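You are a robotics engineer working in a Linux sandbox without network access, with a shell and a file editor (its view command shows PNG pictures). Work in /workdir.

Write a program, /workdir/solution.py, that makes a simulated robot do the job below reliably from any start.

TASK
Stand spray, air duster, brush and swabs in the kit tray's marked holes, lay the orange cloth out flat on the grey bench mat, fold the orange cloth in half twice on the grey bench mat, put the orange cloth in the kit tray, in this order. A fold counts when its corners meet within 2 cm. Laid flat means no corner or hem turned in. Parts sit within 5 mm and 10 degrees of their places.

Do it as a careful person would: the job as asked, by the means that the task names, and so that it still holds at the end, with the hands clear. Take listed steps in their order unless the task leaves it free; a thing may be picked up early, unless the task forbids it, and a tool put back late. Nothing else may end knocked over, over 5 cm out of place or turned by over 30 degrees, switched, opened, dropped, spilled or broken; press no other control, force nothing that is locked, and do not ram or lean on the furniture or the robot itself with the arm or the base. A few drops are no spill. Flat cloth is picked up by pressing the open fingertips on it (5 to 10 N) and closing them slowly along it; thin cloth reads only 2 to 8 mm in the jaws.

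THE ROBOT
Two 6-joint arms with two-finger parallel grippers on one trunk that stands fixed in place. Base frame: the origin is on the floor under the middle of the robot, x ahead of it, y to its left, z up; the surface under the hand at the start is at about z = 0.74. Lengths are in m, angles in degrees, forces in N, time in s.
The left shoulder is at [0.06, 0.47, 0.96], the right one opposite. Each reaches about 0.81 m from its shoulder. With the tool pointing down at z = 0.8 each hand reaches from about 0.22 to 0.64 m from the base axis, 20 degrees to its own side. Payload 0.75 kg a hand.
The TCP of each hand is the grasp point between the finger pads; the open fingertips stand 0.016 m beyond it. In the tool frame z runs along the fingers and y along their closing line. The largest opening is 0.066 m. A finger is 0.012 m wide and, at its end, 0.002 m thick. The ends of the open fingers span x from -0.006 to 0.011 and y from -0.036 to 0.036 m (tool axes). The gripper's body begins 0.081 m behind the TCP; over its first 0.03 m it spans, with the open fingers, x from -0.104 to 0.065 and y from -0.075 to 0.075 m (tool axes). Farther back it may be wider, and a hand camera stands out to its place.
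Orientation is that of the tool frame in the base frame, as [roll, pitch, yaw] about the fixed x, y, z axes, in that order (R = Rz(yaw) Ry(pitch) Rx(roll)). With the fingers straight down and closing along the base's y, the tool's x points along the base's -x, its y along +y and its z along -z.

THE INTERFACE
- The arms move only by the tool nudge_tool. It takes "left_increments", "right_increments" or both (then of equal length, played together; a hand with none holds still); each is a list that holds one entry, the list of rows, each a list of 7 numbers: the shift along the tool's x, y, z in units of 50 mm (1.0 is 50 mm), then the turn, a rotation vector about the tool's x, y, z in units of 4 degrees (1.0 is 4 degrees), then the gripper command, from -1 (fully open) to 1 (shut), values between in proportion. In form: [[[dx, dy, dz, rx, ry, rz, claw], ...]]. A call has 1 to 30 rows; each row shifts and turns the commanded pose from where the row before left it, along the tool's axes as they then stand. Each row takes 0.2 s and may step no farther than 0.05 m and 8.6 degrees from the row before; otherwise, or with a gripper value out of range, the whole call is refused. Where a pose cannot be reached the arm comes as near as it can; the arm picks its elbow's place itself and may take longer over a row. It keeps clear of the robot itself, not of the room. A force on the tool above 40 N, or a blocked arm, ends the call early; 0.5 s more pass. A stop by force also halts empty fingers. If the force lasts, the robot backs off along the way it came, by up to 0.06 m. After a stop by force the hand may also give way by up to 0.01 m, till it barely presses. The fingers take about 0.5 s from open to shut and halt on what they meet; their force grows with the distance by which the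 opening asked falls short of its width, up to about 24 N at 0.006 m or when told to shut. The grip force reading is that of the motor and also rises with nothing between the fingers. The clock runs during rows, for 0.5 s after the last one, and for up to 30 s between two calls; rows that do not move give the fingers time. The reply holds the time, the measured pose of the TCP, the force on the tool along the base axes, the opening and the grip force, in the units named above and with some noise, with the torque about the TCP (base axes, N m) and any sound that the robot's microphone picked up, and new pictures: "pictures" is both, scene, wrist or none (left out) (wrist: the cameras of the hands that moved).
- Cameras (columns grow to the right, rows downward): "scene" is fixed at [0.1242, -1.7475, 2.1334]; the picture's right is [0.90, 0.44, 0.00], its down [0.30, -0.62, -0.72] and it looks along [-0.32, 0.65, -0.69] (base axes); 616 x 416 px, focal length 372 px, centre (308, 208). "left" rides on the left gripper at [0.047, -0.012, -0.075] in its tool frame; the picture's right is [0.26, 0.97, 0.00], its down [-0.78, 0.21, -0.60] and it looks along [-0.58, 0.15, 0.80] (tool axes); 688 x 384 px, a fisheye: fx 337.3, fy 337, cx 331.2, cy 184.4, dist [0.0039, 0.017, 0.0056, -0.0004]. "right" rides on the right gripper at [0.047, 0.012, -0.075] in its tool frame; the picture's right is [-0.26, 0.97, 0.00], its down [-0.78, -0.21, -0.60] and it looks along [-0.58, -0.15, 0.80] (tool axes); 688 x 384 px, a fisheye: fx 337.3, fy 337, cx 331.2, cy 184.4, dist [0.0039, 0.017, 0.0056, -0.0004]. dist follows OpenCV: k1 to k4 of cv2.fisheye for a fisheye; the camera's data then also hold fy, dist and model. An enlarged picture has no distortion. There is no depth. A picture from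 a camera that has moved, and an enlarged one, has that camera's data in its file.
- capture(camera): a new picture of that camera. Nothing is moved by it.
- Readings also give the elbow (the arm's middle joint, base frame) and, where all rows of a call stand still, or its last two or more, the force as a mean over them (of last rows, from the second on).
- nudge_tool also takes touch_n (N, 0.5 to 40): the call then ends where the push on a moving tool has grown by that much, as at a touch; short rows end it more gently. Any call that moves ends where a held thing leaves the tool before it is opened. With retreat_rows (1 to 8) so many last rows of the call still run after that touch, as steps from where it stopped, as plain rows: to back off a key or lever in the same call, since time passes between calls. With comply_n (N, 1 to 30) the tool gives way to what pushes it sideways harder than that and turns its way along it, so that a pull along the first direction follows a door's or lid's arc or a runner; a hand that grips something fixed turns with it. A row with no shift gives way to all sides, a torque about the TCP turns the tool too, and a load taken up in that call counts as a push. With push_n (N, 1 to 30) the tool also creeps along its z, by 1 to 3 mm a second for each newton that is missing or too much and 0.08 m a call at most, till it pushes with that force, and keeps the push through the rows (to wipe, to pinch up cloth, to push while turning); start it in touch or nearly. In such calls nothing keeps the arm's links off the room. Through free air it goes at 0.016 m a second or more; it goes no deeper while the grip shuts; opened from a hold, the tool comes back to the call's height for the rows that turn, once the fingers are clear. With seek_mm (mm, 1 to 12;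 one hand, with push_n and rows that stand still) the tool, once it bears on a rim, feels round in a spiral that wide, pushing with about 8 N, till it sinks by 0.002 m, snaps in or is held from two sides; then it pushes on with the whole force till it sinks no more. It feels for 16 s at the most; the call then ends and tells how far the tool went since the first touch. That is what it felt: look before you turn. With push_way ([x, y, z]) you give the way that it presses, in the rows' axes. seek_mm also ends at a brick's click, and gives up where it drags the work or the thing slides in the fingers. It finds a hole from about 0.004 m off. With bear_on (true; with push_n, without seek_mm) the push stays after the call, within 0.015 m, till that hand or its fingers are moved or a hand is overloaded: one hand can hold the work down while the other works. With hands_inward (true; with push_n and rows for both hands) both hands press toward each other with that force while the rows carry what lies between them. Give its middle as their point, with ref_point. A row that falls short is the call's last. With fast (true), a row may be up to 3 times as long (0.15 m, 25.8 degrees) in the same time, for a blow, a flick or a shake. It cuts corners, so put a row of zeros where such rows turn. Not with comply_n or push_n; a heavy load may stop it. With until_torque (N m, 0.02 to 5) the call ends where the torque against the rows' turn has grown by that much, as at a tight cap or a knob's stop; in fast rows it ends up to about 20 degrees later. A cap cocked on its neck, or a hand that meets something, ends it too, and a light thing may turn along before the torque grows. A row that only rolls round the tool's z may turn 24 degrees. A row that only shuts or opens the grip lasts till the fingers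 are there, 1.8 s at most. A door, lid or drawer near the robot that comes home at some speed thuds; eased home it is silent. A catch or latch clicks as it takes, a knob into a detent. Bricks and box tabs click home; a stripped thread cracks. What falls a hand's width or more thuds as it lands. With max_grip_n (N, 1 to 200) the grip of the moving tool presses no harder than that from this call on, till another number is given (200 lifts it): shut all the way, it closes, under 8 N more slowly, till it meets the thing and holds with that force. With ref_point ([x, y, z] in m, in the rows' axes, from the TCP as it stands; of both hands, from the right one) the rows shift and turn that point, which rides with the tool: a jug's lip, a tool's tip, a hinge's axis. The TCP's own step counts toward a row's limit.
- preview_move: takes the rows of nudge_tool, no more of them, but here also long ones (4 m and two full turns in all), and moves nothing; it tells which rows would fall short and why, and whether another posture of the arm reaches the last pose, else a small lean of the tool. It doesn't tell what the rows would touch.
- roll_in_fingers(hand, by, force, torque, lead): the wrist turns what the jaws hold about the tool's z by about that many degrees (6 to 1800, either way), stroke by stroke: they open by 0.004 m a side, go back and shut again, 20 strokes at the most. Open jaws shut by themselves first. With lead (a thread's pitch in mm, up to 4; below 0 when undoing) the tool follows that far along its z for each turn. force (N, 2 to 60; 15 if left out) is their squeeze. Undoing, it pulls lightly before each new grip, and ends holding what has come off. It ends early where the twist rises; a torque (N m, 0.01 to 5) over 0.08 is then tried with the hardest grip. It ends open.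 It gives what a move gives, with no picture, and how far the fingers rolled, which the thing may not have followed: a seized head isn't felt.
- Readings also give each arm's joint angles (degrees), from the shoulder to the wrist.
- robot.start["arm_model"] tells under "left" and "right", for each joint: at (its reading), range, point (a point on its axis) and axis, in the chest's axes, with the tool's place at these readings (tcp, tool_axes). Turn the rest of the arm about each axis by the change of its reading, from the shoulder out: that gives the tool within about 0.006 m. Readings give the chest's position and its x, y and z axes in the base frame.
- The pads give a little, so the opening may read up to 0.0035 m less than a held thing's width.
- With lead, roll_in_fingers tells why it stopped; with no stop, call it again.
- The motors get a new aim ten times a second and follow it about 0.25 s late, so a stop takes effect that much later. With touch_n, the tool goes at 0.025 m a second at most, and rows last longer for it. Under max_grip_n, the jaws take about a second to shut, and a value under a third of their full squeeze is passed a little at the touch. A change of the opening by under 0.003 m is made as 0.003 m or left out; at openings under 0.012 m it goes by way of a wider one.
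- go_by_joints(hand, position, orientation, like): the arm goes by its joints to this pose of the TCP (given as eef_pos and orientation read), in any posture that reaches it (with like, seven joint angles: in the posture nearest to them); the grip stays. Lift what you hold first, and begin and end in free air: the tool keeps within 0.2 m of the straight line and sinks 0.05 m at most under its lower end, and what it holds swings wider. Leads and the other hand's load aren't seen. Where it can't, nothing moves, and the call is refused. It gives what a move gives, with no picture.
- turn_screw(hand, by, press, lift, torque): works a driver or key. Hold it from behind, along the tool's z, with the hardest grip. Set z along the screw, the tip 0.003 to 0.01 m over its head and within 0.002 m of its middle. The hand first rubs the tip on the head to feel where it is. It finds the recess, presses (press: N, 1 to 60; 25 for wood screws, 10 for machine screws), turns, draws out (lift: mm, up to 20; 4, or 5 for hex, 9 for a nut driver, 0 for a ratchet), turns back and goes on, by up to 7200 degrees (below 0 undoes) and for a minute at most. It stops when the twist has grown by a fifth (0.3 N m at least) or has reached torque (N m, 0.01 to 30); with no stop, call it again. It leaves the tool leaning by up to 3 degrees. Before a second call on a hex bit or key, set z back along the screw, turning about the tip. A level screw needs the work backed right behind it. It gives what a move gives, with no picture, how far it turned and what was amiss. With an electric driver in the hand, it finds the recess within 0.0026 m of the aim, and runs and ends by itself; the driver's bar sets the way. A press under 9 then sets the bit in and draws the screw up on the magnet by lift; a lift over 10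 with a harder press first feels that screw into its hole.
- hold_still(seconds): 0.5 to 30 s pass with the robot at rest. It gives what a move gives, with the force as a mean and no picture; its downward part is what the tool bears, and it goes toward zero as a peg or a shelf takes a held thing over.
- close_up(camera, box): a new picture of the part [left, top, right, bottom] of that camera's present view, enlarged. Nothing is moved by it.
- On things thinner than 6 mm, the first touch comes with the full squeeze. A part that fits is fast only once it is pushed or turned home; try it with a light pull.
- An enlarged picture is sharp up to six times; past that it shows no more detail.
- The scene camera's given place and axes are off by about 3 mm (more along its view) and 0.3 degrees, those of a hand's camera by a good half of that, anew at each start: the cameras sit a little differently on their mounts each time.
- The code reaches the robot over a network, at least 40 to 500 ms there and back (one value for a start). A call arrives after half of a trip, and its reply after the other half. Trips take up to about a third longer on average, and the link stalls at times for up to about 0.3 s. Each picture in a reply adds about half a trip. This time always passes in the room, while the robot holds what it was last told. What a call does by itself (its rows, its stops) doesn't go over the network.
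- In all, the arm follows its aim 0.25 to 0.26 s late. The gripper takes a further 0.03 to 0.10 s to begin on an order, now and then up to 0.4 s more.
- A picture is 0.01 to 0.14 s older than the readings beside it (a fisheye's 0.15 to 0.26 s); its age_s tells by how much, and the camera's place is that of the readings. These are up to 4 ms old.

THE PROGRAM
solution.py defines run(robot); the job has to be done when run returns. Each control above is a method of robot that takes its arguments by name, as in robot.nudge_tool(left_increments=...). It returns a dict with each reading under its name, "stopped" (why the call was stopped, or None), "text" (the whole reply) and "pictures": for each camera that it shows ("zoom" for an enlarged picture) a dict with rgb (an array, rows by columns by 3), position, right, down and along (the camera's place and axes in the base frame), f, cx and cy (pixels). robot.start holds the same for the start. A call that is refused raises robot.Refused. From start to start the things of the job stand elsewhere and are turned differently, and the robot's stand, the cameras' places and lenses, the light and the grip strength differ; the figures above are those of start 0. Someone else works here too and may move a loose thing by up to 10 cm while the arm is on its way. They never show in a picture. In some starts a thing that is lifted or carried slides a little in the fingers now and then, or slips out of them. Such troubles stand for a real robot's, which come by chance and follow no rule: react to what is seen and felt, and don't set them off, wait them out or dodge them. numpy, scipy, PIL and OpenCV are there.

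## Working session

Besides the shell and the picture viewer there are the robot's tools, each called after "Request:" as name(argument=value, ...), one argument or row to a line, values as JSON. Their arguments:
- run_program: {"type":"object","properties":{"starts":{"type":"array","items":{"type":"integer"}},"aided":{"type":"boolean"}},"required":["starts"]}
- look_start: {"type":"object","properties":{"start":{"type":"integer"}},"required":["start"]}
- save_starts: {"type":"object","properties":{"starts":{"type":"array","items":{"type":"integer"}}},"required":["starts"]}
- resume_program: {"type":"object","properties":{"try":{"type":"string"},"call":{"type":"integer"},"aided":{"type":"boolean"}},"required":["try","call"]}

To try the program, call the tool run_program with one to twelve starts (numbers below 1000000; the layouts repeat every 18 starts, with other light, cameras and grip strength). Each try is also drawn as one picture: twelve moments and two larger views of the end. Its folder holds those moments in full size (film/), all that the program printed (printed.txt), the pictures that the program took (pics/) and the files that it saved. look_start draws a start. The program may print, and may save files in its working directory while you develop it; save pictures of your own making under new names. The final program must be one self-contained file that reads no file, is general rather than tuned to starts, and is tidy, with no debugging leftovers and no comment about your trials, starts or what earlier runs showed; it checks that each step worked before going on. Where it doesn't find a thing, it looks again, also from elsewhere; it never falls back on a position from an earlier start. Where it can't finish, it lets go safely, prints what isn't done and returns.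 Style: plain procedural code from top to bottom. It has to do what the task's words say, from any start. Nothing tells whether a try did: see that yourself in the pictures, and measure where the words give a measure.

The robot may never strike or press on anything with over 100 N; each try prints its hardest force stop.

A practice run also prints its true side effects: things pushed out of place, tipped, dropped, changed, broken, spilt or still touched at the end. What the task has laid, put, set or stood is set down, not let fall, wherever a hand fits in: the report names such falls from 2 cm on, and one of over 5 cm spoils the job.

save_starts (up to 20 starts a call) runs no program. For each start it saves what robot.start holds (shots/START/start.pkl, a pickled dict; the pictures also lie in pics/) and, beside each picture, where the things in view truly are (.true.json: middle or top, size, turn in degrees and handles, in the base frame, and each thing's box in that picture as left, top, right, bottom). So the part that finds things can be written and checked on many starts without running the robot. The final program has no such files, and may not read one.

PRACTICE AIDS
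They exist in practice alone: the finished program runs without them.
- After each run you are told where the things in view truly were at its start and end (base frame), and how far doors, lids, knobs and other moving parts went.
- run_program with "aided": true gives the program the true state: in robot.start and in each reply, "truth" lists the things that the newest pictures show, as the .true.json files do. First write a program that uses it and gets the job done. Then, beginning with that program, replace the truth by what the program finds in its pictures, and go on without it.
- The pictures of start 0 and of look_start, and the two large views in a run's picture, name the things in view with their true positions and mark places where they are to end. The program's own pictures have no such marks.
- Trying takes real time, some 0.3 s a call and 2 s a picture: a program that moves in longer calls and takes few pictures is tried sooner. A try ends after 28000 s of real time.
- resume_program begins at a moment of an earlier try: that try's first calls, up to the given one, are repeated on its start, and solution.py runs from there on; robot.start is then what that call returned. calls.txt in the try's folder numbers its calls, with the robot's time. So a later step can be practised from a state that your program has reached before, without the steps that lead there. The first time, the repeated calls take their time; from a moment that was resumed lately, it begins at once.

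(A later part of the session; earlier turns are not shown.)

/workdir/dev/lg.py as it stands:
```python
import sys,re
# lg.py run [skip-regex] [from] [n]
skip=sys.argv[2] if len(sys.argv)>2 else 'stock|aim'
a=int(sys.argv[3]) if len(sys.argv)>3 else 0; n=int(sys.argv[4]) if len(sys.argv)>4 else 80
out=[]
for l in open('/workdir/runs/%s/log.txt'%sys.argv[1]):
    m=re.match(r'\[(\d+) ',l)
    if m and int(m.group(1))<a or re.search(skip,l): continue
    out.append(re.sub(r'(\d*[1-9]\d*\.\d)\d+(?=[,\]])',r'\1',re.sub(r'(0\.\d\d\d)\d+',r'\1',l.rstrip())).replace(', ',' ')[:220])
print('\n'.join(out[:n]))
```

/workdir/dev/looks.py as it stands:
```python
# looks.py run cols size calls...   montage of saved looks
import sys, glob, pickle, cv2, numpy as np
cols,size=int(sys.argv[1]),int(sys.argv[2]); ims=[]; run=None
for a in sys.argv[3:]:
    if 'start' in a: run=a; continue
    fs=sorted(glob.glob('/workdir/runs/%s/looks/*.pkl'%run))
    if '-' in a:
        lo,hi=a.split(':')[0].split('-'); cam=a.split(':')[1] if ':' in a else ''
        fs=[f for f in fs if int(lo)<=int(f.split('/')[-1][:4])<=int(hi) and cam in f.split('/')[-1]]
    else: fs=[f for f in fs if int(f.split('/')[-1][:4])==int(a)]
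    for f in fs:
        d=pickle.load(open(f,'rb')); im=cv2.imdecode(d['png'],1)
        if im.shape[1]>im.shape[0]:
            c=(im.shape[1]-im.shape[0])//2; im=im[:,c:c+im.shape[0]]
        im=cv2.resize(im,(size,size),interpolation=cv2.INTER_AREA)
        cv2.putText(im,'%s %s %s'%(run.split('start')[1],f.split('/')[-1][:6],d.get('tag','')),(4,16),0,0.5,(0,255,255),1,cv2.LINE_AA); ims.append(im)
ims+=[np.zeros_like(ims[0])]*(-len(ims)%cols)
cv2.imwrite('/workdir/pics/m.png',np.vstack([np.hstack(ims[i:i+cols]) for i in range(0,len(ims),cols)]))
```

View /workdir/pics/m.png

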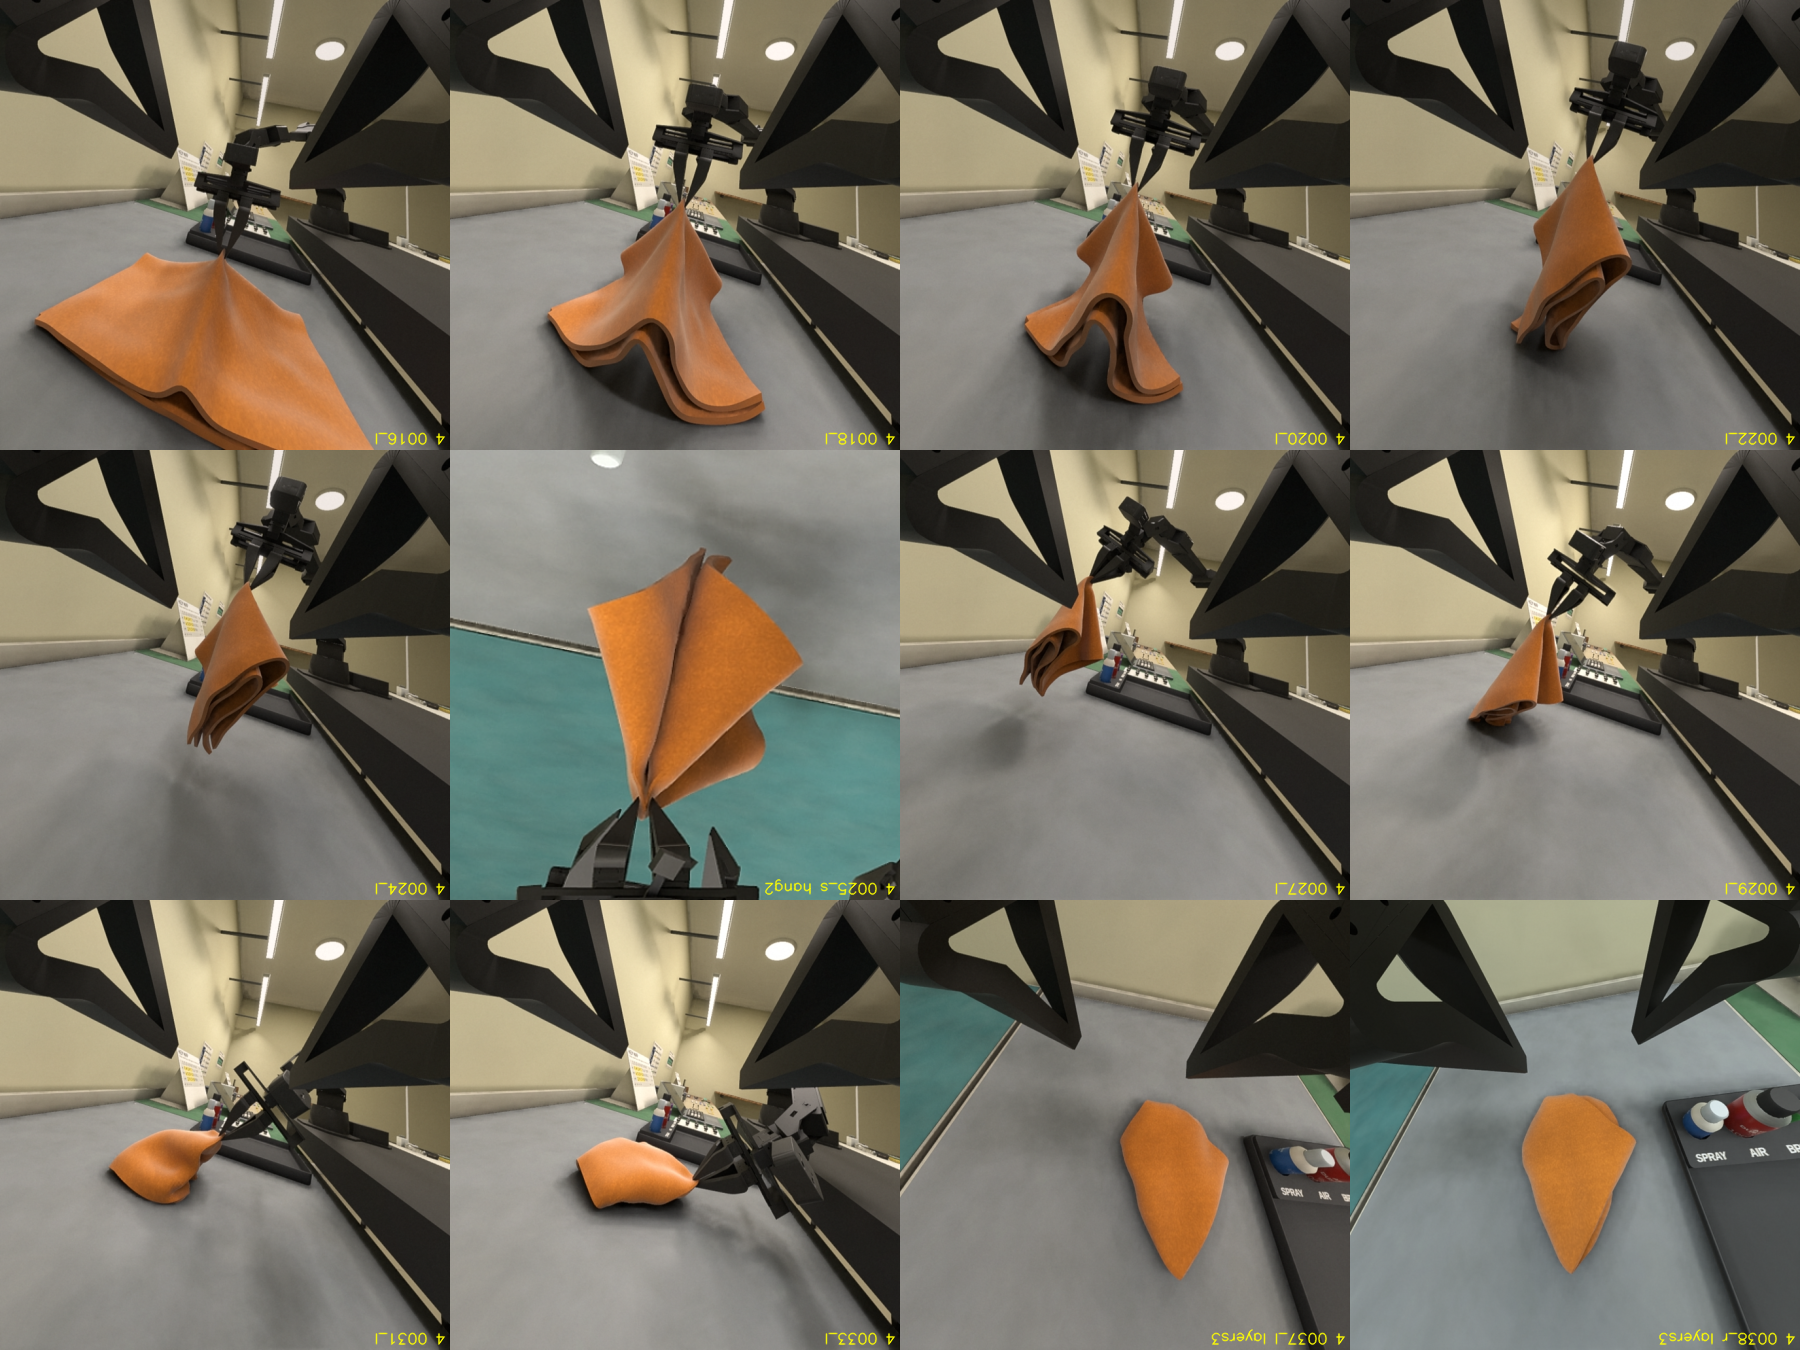

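```bash
cd /workdir
python3 dev/lg.py 042_start9 'xxx' 333 22; python3 dev/looks.py 4 450 042_start9 332-366 040_start4 10-40
```

```text
[333 476] SEEN cover 0.51 mid [427 57] sides [318 154 316 143] diag [349 352] bends [94 74 72 77] dent 2 bulge 10 turn -3
[333 476]   TRUE 0.5 top 0.772 sides [11 316 4 317] diag [315 318] [[266 134 746] [265 123 743] [581 121 743] [583 125 749]]
[333 476] FOLDED1
[340 487] down [('left' array([ 0.567 -0.669  9.5]) np.float64(5.9))]
[342 496] pinched [0.006]
[347 504] bare -0.004 ([[308 156 743] [265 123 743] [581 121 743] [523 139 748]] 0.47 0.782)
[347 504] gap 0.056
[355 516] down [('left' array([ 0.911 -0.083  6.3]) np.float64(11.1)) ('right' array([-0.972  0.195  3.2]) np.float64(10.1))]
[357 525] pinched [0.003 0.007]
[358 528] carried [0.003 0.007] ([[417 148 797] [426 119 745] [447 126 778] [442 131 821]] 0.1 0.935)
[359 530] carried [0.003 0.007] ([[477 126 810] [494 101 759] [514 105 792] [512 112 835]] 0.1 0.95)
[360 530] hang2 cloth [[0.481 0.127 0.81] [0.497 0.101 0.759] [0.515 0.105 0.792] [0.512 0.112 0.835]] 0.1 0.951
[361 533] carried [0.003 0.007] ([[405 131 744] [459 97 745] [439 107 751] [413 113 764]] 0.26 0.805)
[366 547] SEEN cover 0.27 mid [366 39] sides [148 135 171 145] diag [211 212] bends [57 70 78 85] dent 4 bulge 26 turn -1
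[366 547]   TRUE 0.27 top 0.79 sides [64 22 29 19] diag [42 51] [[405 131 744] [459 97 745] [439 107 751] [411 113 760]] SPREAD 64
[366 547] hems [(0.194 [[0.286 0.108] [0.438 -0.039]]) (0.193 [[0.458 0.093] [0.286 0.108]]) (0.189 [[0.292 -0.038] [0.458 0.093]])] 0.137 (49 True 0.121 [([0.436 0.083] 30) ([0.314 -0.024] -105)])
[374 559] down [('left' array([ 1.9 -0.288  7.4]) np.float64(8.8)) ('right' array([0.385 0.111 8.0]) np.float64(7.4))]
[376 569] pinched [0.004 0.013]
[378 575] carried [0.002 0.013] ([[204 -30 859] [236 -8 877] [244 148 1041] [220 90 1043]] 0.17 1.067)
[379 575] hang cloth [[0.201 -0.029 0.86] [0.233 -0.007 0.877] [0.244 0.148 1.0] [0.22 0.09 1.0]] 0.17 1.067
[380 580] carried [0.002 0.012] ([[405 -36 761] [447 -2 743] [600 143 760] [566 93 762]] 0.27 0.784)
[385 588] SEEN cover 0.28 mid [563 -24] sides [182 104 244 113] diag [236 238] bends [58 7 76 96] dent 35 bulge 62 turn 27
```

View /workdir/pics/m.png

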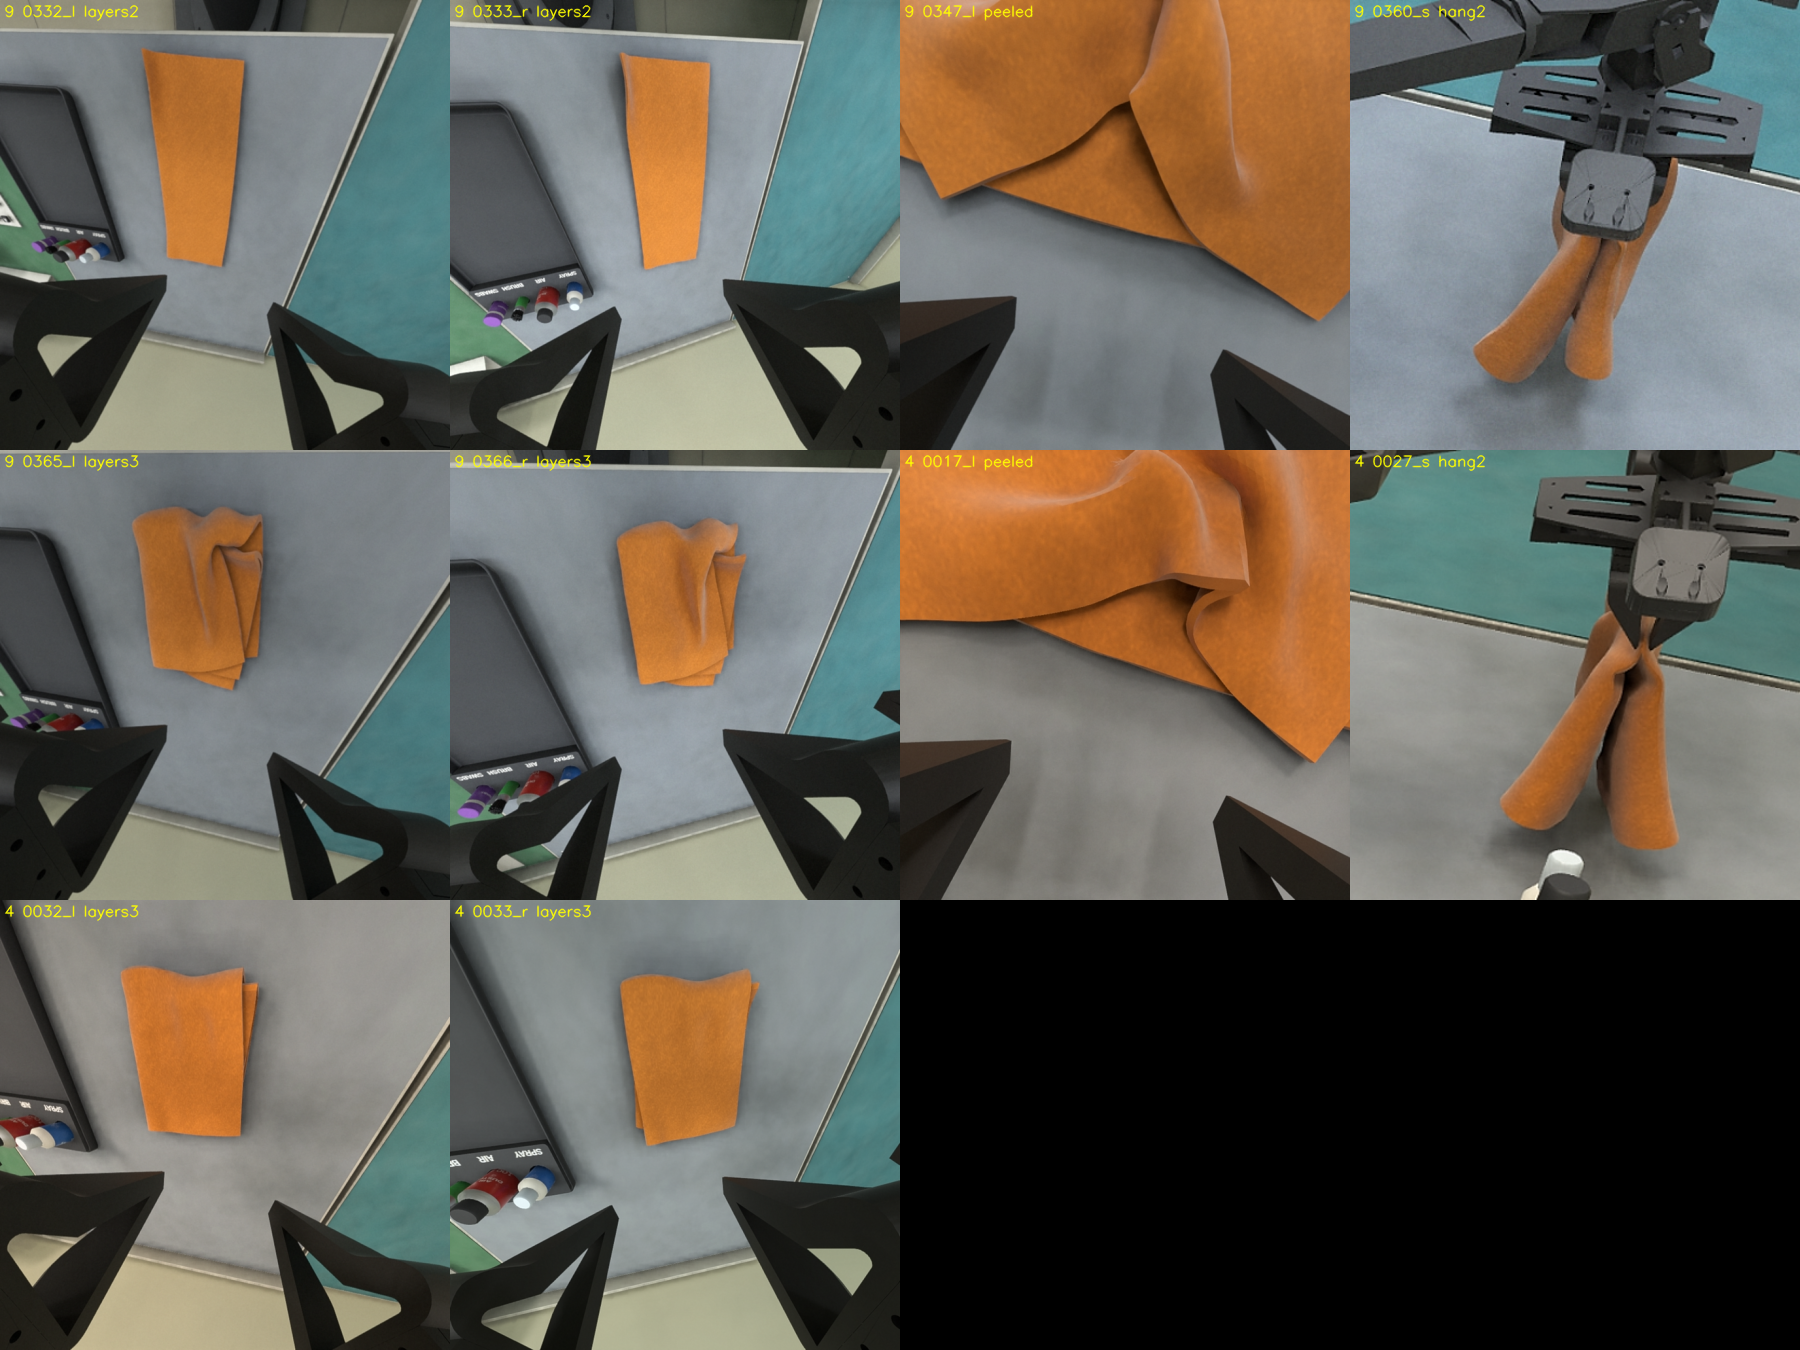

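```bash
cd /workdir; ls dev dev/src; wc -l dev/src/*.py; cat dev/src/p70_cloth.py
```

```text
dev:
an1.py
an10.py
an11.py
an12.py
an13.py
an14.py
an15.py
an16.py
an17.py
an18.py
an19.py
an2.py
an20.py
an21.py
an22.py
an23.py
an24.py
an25.py
an26.py
an27.py
an28.py
an29.py
an3.py
an30.py
an31.py
an32.py
an4.py
an5.py
an6.py
an7.py
an8.py
an9.py
ba.pkl
ba2.pkl
base0.py
build.py
cache
devtools.py
e1.py
e10.py
e11.py
e12.py
e13.py
e14.py
e15.py
e16.py
e17.py
e18.py
e19.py
e2.py
e20.py
e21.py
e3.py
e4.py
e5.py
e6.py
e7.py
e8.py
e9.py
edges.py
ex.py
ex2.py
fit6.pkl
flip.py
geo.py
lg.py
lib.py
looks.py
m.png
m2.png
mont.py
off.py
r_all.py
r_cloth.py
r_drop.py
r_fold2.py
scenes0.png
scenes1.png
shp.py
src
t_cal.py
wr0.png
x0.pkl
x15.pkl
x6.pkl

dev/src:
p10_base.py
p20_move.py
p30_look.py
p35_survey.py
p40_things.py
p45_room.py
p50_items.py
p60_outline.py
p65_pinch.py
p70_cloth.py
p80_run.py
   195 dev/src/p10_base.py
   118 dev/src/p20_move.py
   353 dev/src/p30_look.py
    34 dev/src/p35_survey.py
   186 dev/src/p40_things.py
   147 dev/src/p45_room.py
   438 dev/src/p50_items.py
    73 dev/src/p60_outline.py
   216 dev/src/p65_pinch.py
   306 dev/src/p70_cloth.py
    59 dev/src/p80_run.py
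  2125 total
# ---------------------------------------------------------------- laying the cloth out

def tray_side():
    """The y of the tray's left side."""
    return to_base(world.tray, box_points(*((-half, half) for half in TRAY_HALF), (0, 0)))[:, 1].max()


def work_centre():
    return np.array([0.43, max(0.0, tray_side() + 0.21), TABLE])


def plan_lift(shape, hem):
    """The best pinches for both hands at the ends of a stretch of the outline, or None."""
    plans = []
    for ends in (hem.ends, hem.ends[::-1]):
        if abs(90 - bearing(ends[0] - ends[1]) % 360) > 120 and bearing(ends[0] - ends[1]) % 360 < 330:
            continue
        ways = [pinches(hand, shape, end, ends[0] - ends[1])[:10] for hand, end in zip(HANDS, ends)]
        for grips in sorted(product(*ways), key=lambda pair: pair[0].cost + pair[1].cost):
            across = grips[0].point - grips[1].point
            swing = (270 - bearing(across)) % 360 - 180
            if (all(abs(grip.yaw + swing + 45 * SIDE[hand]) < 135 for hand, grip in zip(HANDS, grips))
                    and hands_gap(*(tip_pose(grip.point, grip.axes) for grip in grips)) > 0.03):
                outward = np.cross(across, UP) @ (shape.middle - grips[0].point) < 0
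                span = min(norm(first - second) for first in grips[0].tips for second in grips[1].tips)
                plans.append(Bag(grips=dict(zip(HANDS, grips)), swing=swing, outward=outward,
                                 half=(span + hem.length - norm(ends[0] - ends[1])) / 2 + 0.005,
                                 loss=0.5 * (grips[0].cost + grips[1].cost) + 0.0001 * abs(swing) + 0.012 * outward))
                break
    return min(plans, key=lambda plan: plan.loss, default=None)


def lift_and_lay(plan):
    """Hangs the cloth from both hands and draws it out over the mat, with the held hem leading."""
    pinch({hand: (grip.point, grip.axes) for hand, grip in plan.grips.items()})
    glide({hand: [(at_height(grip.point, ABOVE_ALL), grip.axes)] for hand, grip in plan.grips.items()}, 0.03)
    holds = {hand: tool(grip.yaw + plan.swing) for hand, grip in plan.grips.items()}
    frame, half = (0.0, work_centre()[1], 0.0), plan.half
    aside = frame[1] - half - SHOULDER["right"][1]
    if plan.outward:
        far = min(0.61, SHOULDER["right"][0] + np.sqrt(0.68 ** 2 - aside ** 2))
        hang = [(0.40, 0.99, half - 0.01, 0), (0.25, 1.05, half, 0)]
        lay = [(0.29, 1.02, half, 0), (0.34, 0.97, half, 0), (far - 0.1, 0.83, half, 15), (far, 0.762, half, 25)]
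    else:
        far = min(0.66, SHOULDER["right"][0] + np.sqrt(0.715 ** 2 - aside ** 2))
        near = max(0.28, world.mat[0] - MAT_HALF[0] + 0.065)
        hang = [(0.45, 1.0, half - 0.01, 0), (far, 1.05, half, 30)]
        lay = [(far - 0.06, 1.015, half, 25), (near + 0.12, 0.84, half, 0), (near + 0.045, 0.785, half, -20),
               (near, 0.762, half, -25)]
    carry_cloth(frame, hang, holds, rest=2)
    film((0.48, frame[1], 0.9), tag="hang")  #DEV
    carry_cloth(frame, lay, holds)
    unpinch(HANDS, 0.03)
    return to_base(frame, [(lay[-1][0], side * half, TABLE) for side in (1, -1)])


def plan_stroke(shape):
    """The longest way to draw the open cloth along by the corners of its near or its far hem, or None."""
    form = four_corners(shape)
    if shape.cover < 0.83 or form.sides.min() < 0.25 or abs(form.turned) > 15:
        return None
    along = unit(form.corners[1:3].sum(0) - form.corners[::3].sum(0))
    for length, (way, ends) in product((0.08, 0.065, 0.05, 0.035), ((1, [2, 1]), (-1, [3, 0]))):
        corners, plan = form.corners[ends], {}
        for hand, corner in zip(HANDS, corners):
            outward = np.cross(UP, along) * SIDE[hand]
            near = level_grid(corner[:2] - 0.05, corner[:2] + 0.05, TABLE, CELL).reshape(-1, 3)
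            start = near[np.argmin(norm(near - corner + 0.018 * (way * along + outward)) + (depth_in(shape, near) < 0.015))]
            end = corners.mean(0) + length * way * along + (CLOTH / 2 + 0.004) * outward + start - corner
            for pitch, yaw in product(way * np.array([10, 20, 30]), SIDE[hand] * np.array([0, -30, -60])):
                axes = tool(yaw, pitch)
                if hand not in plan and feasible(hand, [tip_pose(point, axes) for point in np.linspace(start, end, 3)], 0.02):
                    plan[hand] = start, end, axes
        if (len(plan) == 2 and norm(corners[0] - corners[1]) > 0.275 and form.bends[ends].min() > 50
                and (abs(to_frame(world.mat, [end for _, end, _ in plan.values()])[:, :2]) < np.subtract(MAT_HALF, 0.035)).all()):
            return plan
    return None


def stroke_out(plan):
    """Slides the cloth along under the fingertips, which pulls out ripples and unrolls what is tucked under behind."""
    for hand in HANDS:
        world.jaws[hand] = 0.014
    hover({hand: (start, axes) for hand, (start, _, axes) in plan.items()}, TABLE + 0.006)
    for _ in range(6):
        bear_down(HANDS, 4)
        left = {hand: at_height(end - tip(hand), 0) for hand, (_, end, _) in plan.items()}
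        log("stroke", [(left[hand][:2] * 1000, round(tip(hand)[2] * 1000, 1), force(hand)) for hand in HANDS])  #DEV
        longest = max(map(norm, left.values()))
        paths = {}
        for hand in HANDS:
            position, axes = true_pose(hand, *world.command[hand])
            ease_off = np.clip(force(hand)[2] - 6, 0, 5) * 0.0006
            paths[hand] = [(position + left[hand] * min(1, 0.04 / longest) + ease_off * UP, axes)]
        if longest < 0.008 or move(paths, 0.01):
            break
    glide({hand: [(tip(hand) + 0.05 * UP, axes)] for hand, (_, _, axes) in plan.items()}, 0.02)


def fetch(shape):
    """Draws the cloth toward the middle of the free mat with one hand."""
    shift = work_centre() - shape.middle
    for point in sorted(shape.outline[::12], key=lambda point: -point @ shift):
        end = np.clip(point + shift, (0.3, work_centre()[1] - 0.12, 0), (0.58, work_centre()[1] + 0.2, 1))
        for hand in sorted(HANDS, key=lambda hand: norm(end - SHOULDER[hand])):
            for grip in pinches(hand, shape, point, np.zeros(3))[:1] if norm((end - SHOULDER[hand])[:2]) < 0.68 else ():
                log("fetch", hand, grip.point, end)  #DEV
                park(OTHER[hand])
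                pinch({hand: (grip.point, grip.axes)})
                high = ABOVE_ALL if room(np.linspace(grip.point, end, 12) + 0.04 * UP).min() < 0.06 else TABLE + 0.04
                glide({hand: [(at_height(grip.point, high), grip.axes), (at_height(end, high), grip.axes),
                              (at_height(end, TABLE + 0.018), grip.axes)]}, 0.025)
                unpinch([hand])
                return
    raise Failed("no hand can get at the orange cloth")


def on_mat(shape):
    return (abs(to_frame(world.mat, shape.outline)[:, :2]) < MAT_HALF).all() and room(shape.outline + 0.01 * UP).min() > 0


def lies_flat(shape, slack):
    """Whether the cloth lies square to the robot as a full square, with no corner or hem turned in."""
    form = four_corners(shape)
    return (on_mat(shape) and (abs(shape.middle - work_centre()) < (0.11, 0.05, 1)).all() and abs(form.turned) < 20
            and shape.cover > 0.95 - 2 * slack and form.bends.min() > 68 - 500 * slack and form.dent < 0.012 + slack
            and form.sides.min() > CLOTH - 0.013 - slack and form.diagonals.min() > np.sqrt(2) * CLOTH - 0.014 - slack)


def lay_anew(shape, tried):
    """Lifts the cloth by its likeliest hem and lays it, or else fetches it nearer. Returns where the held hem lies."""
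    hems = likely_hems(shape)
    # A stretch that was held last time, or missed, without the cloth coming open is less likely a hem.
    for hem in hems:
        hem.score -= (norm(tried[:, :, None] - hem.ends).min(1).max(1) < 0.07).sum() * (0.08 if shape.cover < 0.85 else 0.02)
    hems = sorted(hems, key=lambda hem: -hem.score)[:5]
    value, plan = -1, None
    for hem in hems:
        option = plan_lift(shape, hem) if hem.score - 0.03 > value else None
        if option and hem.score - option.loss > value:
            value, plan = hem.score - option.loss, option
    log("hems", [(round(float(each.score), 3), each.ends[:, :2].round(3).tolist()) for each in hems[:3]], value, plan and (round(float(plan.swing)), bool(plan.outward), float(plan.half), [(g.point[:2].round(3).tolist(), int(g.yaw)) for g in plan.grips.values()]))  #DEV
    if plan is None or (value < hems[0].score - 0.09 and norm(shape.middle - work_centre()) > 0.06 and not world.fetched):
        world.fetched = True
        fetch(shape)
        return tried[:0]
    world.fetched = False
    try:
        return lift_and_lay(plan)[None]
    except Missed as trouble:
        log("MISSED", trouble)  #DEV
        drop_cloth()
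        return np.vstack([tried, [[grip.point for grip in plan.grips.values()]]])


def lay_out(shape):
    """Lays the cloth anew and strokes it out until it is flat. Returns its silhouette."""
    tried, strokes, world.fetched = np.empty((0, 2, 3)), 0, False
    for attempt in range(30):
        if lies_flat(shape, 0.001 * np.clip(attempt - 5, 0, 8)):
            return shape
        DEV.attempts = getattr(DEV, "attempts", 0) + 1  #DEV
        if DEV.attempts > DEV.cap: break  #DEV
        plan = plan_stroke(shape) if strokes < 3 else None
        try:
            if plan:
                strokes += 1
                log("STROKE", [(a[:2].round(3).tolist(), b[:2].round(3).tolist(), tool_angles(h, c).round().tolist()) for h, (a, b, c) in plan.items()])  #DEV
                stroke_out(plan)
            else:
                strokes, tried = 0, lay_anew(shape, tried)
        except Missed as trouble:
            log("MISSED", trouble)  #DEV
            drop_cloth()
        shape = see_cloth(work_centre() + [0.02, 0, 0])
    raise Failed("the orange cloth could not be laid out flat")


# ---------------------------------------------------------------- folding
# Each fold is made by pinching both ends of its line, so that the halves hang side by side, and
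# drawing them out over the mat. The half that ends on top tends to come out longer.

def on_outline(shape, point, way):
    """Where the outline crosses the line that goes from inside through a point."""
    line = point + np.arange(-0.03, 0.03, 0.0005)[:, None] * way
    return line[max(np.count_nonzero(depth_in(shape, line) > CELL / 2) - 1, 0)]


def fold_first(shape):
    """Folds the flat cloth into a strip that lies along x, its open side to the left. Returns its silhouette."""
    corners = four_corners(shape).corners
    middles = {"right": corners[:2].mean(0), "left": corners[2:].mean(0)}
    across = unit(middles["left"] - middles["right"])
    along = np.cross(across, UP)
    points = {hand: on_outline(shape, middles[hand], across * SIDE[hand]) - 0.018 * SIDE[hand] * across - bias * along
              for hand, bias in zip(HANDS, (0.0085, 0.004))}
    here = (*(points["left"] + points["right"])[:2] / 2, np.radians(bearing(along)))
    holds, half = {hand: tool(-90 * SIDE[hand], 8) for hand in HANDS}, CLOTH / 2 - 0.011
    pinch({hand: (points[hand], turn(UP * here[2]) @ holds[hand]) for hand in HANDS}, 0.05)
    carry_cloth(here, [(0, 0.84, half, 0), (0, 0.91, half, 0)], holds, 0.025)
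    there = (0.42, max(0.08, tray_side() + 0.215), -np.pi / 2)
    carry_cloth((0.43, there[1], -np.pi / 4), [(-0.02, 0.915, half, 0)], holds)
    carry_cloth(there, [(-0.1, 0.91, half, 0)], holds, rest=3)
    carry_cloth(there, [(-0.065, 0.875, half, 0), (0.04, 0.785, half, 0), (0.085, 0.76, half, 0)], holds, 0.025)
    unpinch(HANDS)
    return see_cloth(there, 2)


def folded_once(shape):
    form = four_corners(shape)
    return (on_mat(shape) and abs(form.sides[::2] - CLOTH).max() < 0.014 and abs(form.sides[1::2] - 0.154).max() < 0.011
            and max(form.dent, form.bulge) < 0.014 and form.bends.min() > 60)


def bare_lower_hem(point, outward, axes):
    """Draws the upper layer back from a point of the strip's open side, as a pinch takes only what it touches.

    Returns the point of the lower hem that is bare then.
    """
    pinch({"left": (point - 0.016 * outward, axes)}, 0.04, 7, layers=2)
    glide({"left": [(at_height(point - 0.05 * outward, TABLE + 0.034), axes),
                    (at_height(point - 0.075 * outward, TABLE + 0.02), axes)]}, 0.012)
    unpinch(["left"], 0.025)
    world.jaws["left"] = OPEN
    glide({"left": [(point + 0.04 * outward + 0.1 * UP, axes)]}, 0.02, rest=2)
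    DEV.tag = "peeled"  #DEV
    line = at_height(point, TABLE + 0.004) + np.arange(0.02, -0.04, -0.001)[:, None] * outward
    bare = line[cloth_votes([look("left", NEAR)], line)[0] > 0.5]
    log("bare", len(bare) and (bare[0] - point) @ outward, truth_now())  #DEV
    DEV.tag = ""  #DEV
    if not len(bare):
        raise Missed("the cloth's lower hem is not where it was")
    return at_height(bare[0], TABLE)


def fold_second(shape):
    """Folds the strip into a square with its closed corner at the near right. Returns its silhouette."""
    corners = four_corners(shape).corners
    along = unit(corners[1:3].sum(0) - corners[::3].sum(0))
    across = np.cross(UP, along)
    closed = on_outline(shape, corners[:2].mean(0), -across) + 0.010 * along
    opened = on_outline(shape, corners[2:].mean(0), across) + 0.005 * along
    holds = {hand: tool(90 * SIDE[hand], -pitch) for hand, pitch in zip(HANDS, (18, 8))}
    axes = {hand: turn(UP * np.radians(bearing(along))) @ holds[hand] for hand in HANDS}
    points = {"right": closed + 0.013 * across, "left": bare_lower_hem(opened, across, axes["left"]) - 0.009 * across}
    log("gap", hands_gap(*(tip_pose(points[hand], axes[hand]) for hand in HANDS)))  #DEV
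    pinch({hand: (points[hand], axes[hand]) for hand in HANDS}, 0.047, layers=2)
    here = (*(points["left"] + points["right"])[:2] / 2, np.radians(bearing(along)))
    half = norm(points["left"] - points["right"]) / 2 + 0.004
    carry_cloth(here, [(0, 0.84, half, 0), (0, 0.92, half, 0)], holds, 0.025)
    there = (0.42, max(0.04, tray_side() + 0.2), 0.0)
    carry_cloth(there, [(0.085, 0.92, half, 0)], holds, rest=3)
    film((0.48, there[1], 0.85), 0.15, tag="hang2")  #DEV
    carry_cloth(there, [(0.05, 0.885, half, 0), (-0.055, 0.795, half, 10), (-0.11, 0.772, half, 12)], holds, 0.025)
    unpinch(HANDS)
    return see_cloth((0.38, there[1]), 3, 0.34)


def folded_twice(shape):
    form = four_corners(shape)
    return (0.135 < form.sides.min() and form.sides.max() < 0.172 and form.diagonals.max() < 0.232
            and max(form.dent, form.bulge) < 0.016)


# ---------------------------------------------------------------- putting the cloth in the tray

# The way of the cloth's closed corner in the tray's frame: over the left wall, then across the basin.
INTO_TRAY = [(-0.075, 0.16, 0.815), (-0.08, 0.10, 0.825), (-0.07, 0.03, 0.82), (-0.025, -0.04, 0.795), (0.025, -0.072, 0.765)]


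def in_tray(shape):
    local = to_frame(world.tray, shape.outline)
    return (local[:, :2] > -np.add(TRAY_HALF, 0.004)).all() and (local[:, :2] < (RACK_X[0] + 0.012, TRAY_HALF[1] + 0.004)).all()


def draw_into_tray(shape, ahead):
    """Takes the folded cloth by the closed corner, which points ahead, and draws it low over the tray's wall.

    It stays flat that way, so its layers keep their places. Returns its silhouette.
    """
    hand = "right"
    corner = max(four_corners(shape).corners, key=lambda point: point @ ahead)
    ahead = unit(corner - shape.middle)
    park("left")
    world.jaws[hand] = 0.054
    hover({hand: (corner - 0.025 * ahead, tool(bearing(ahead) % 360 - 270, 0, 8))}, TABLE + 0.02)
    shut([hand], 7, -0.3 * ahead)
    log("swept", opening(hand), (tip(hand) - corner) * 1000, truth_now())  #DEV
    way = [point for point in to_base(world.tray, INTO_TRAY) if point[1] < tip(hand)[1] - 0.02]
    way.insert(0, at_height(tip(hand) + 0.03 * unit(way[0] - tip(hand)), tip(hand)[2] + 0.035))
    path, tail = [], tip(hand) - 0.17 * ahead
    for first, second in zip([tip(hand)] + way, way):
        for point in np.linspace(first, second, 20):
            ahead = unit(at_height(point - tail, 0))
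            tail = point - 0.17 * ahead
        path.append((second, tool(bearing(ahead) % 360 - 270, np.interp(to_frame(world.tray, second)[0], (-0.07, 0.025), (0, 14)))))
    glide({hand: path}, 0.02)
    log("drawn", opening(hand), truth_now())  #DEV
    unpinch([hand], 0.04)
    views = watch(to_base(world.tray, (-0.04, 0.06, 0)), 0.4, [hand])
    film((world.tray[0] - 0.03, world.tray[1], 0.78), 0.15, "end")  #DEV
    shape = silhouette(views, TABLE + 0.016)
    report(shape)  #DEV
    return shape
```

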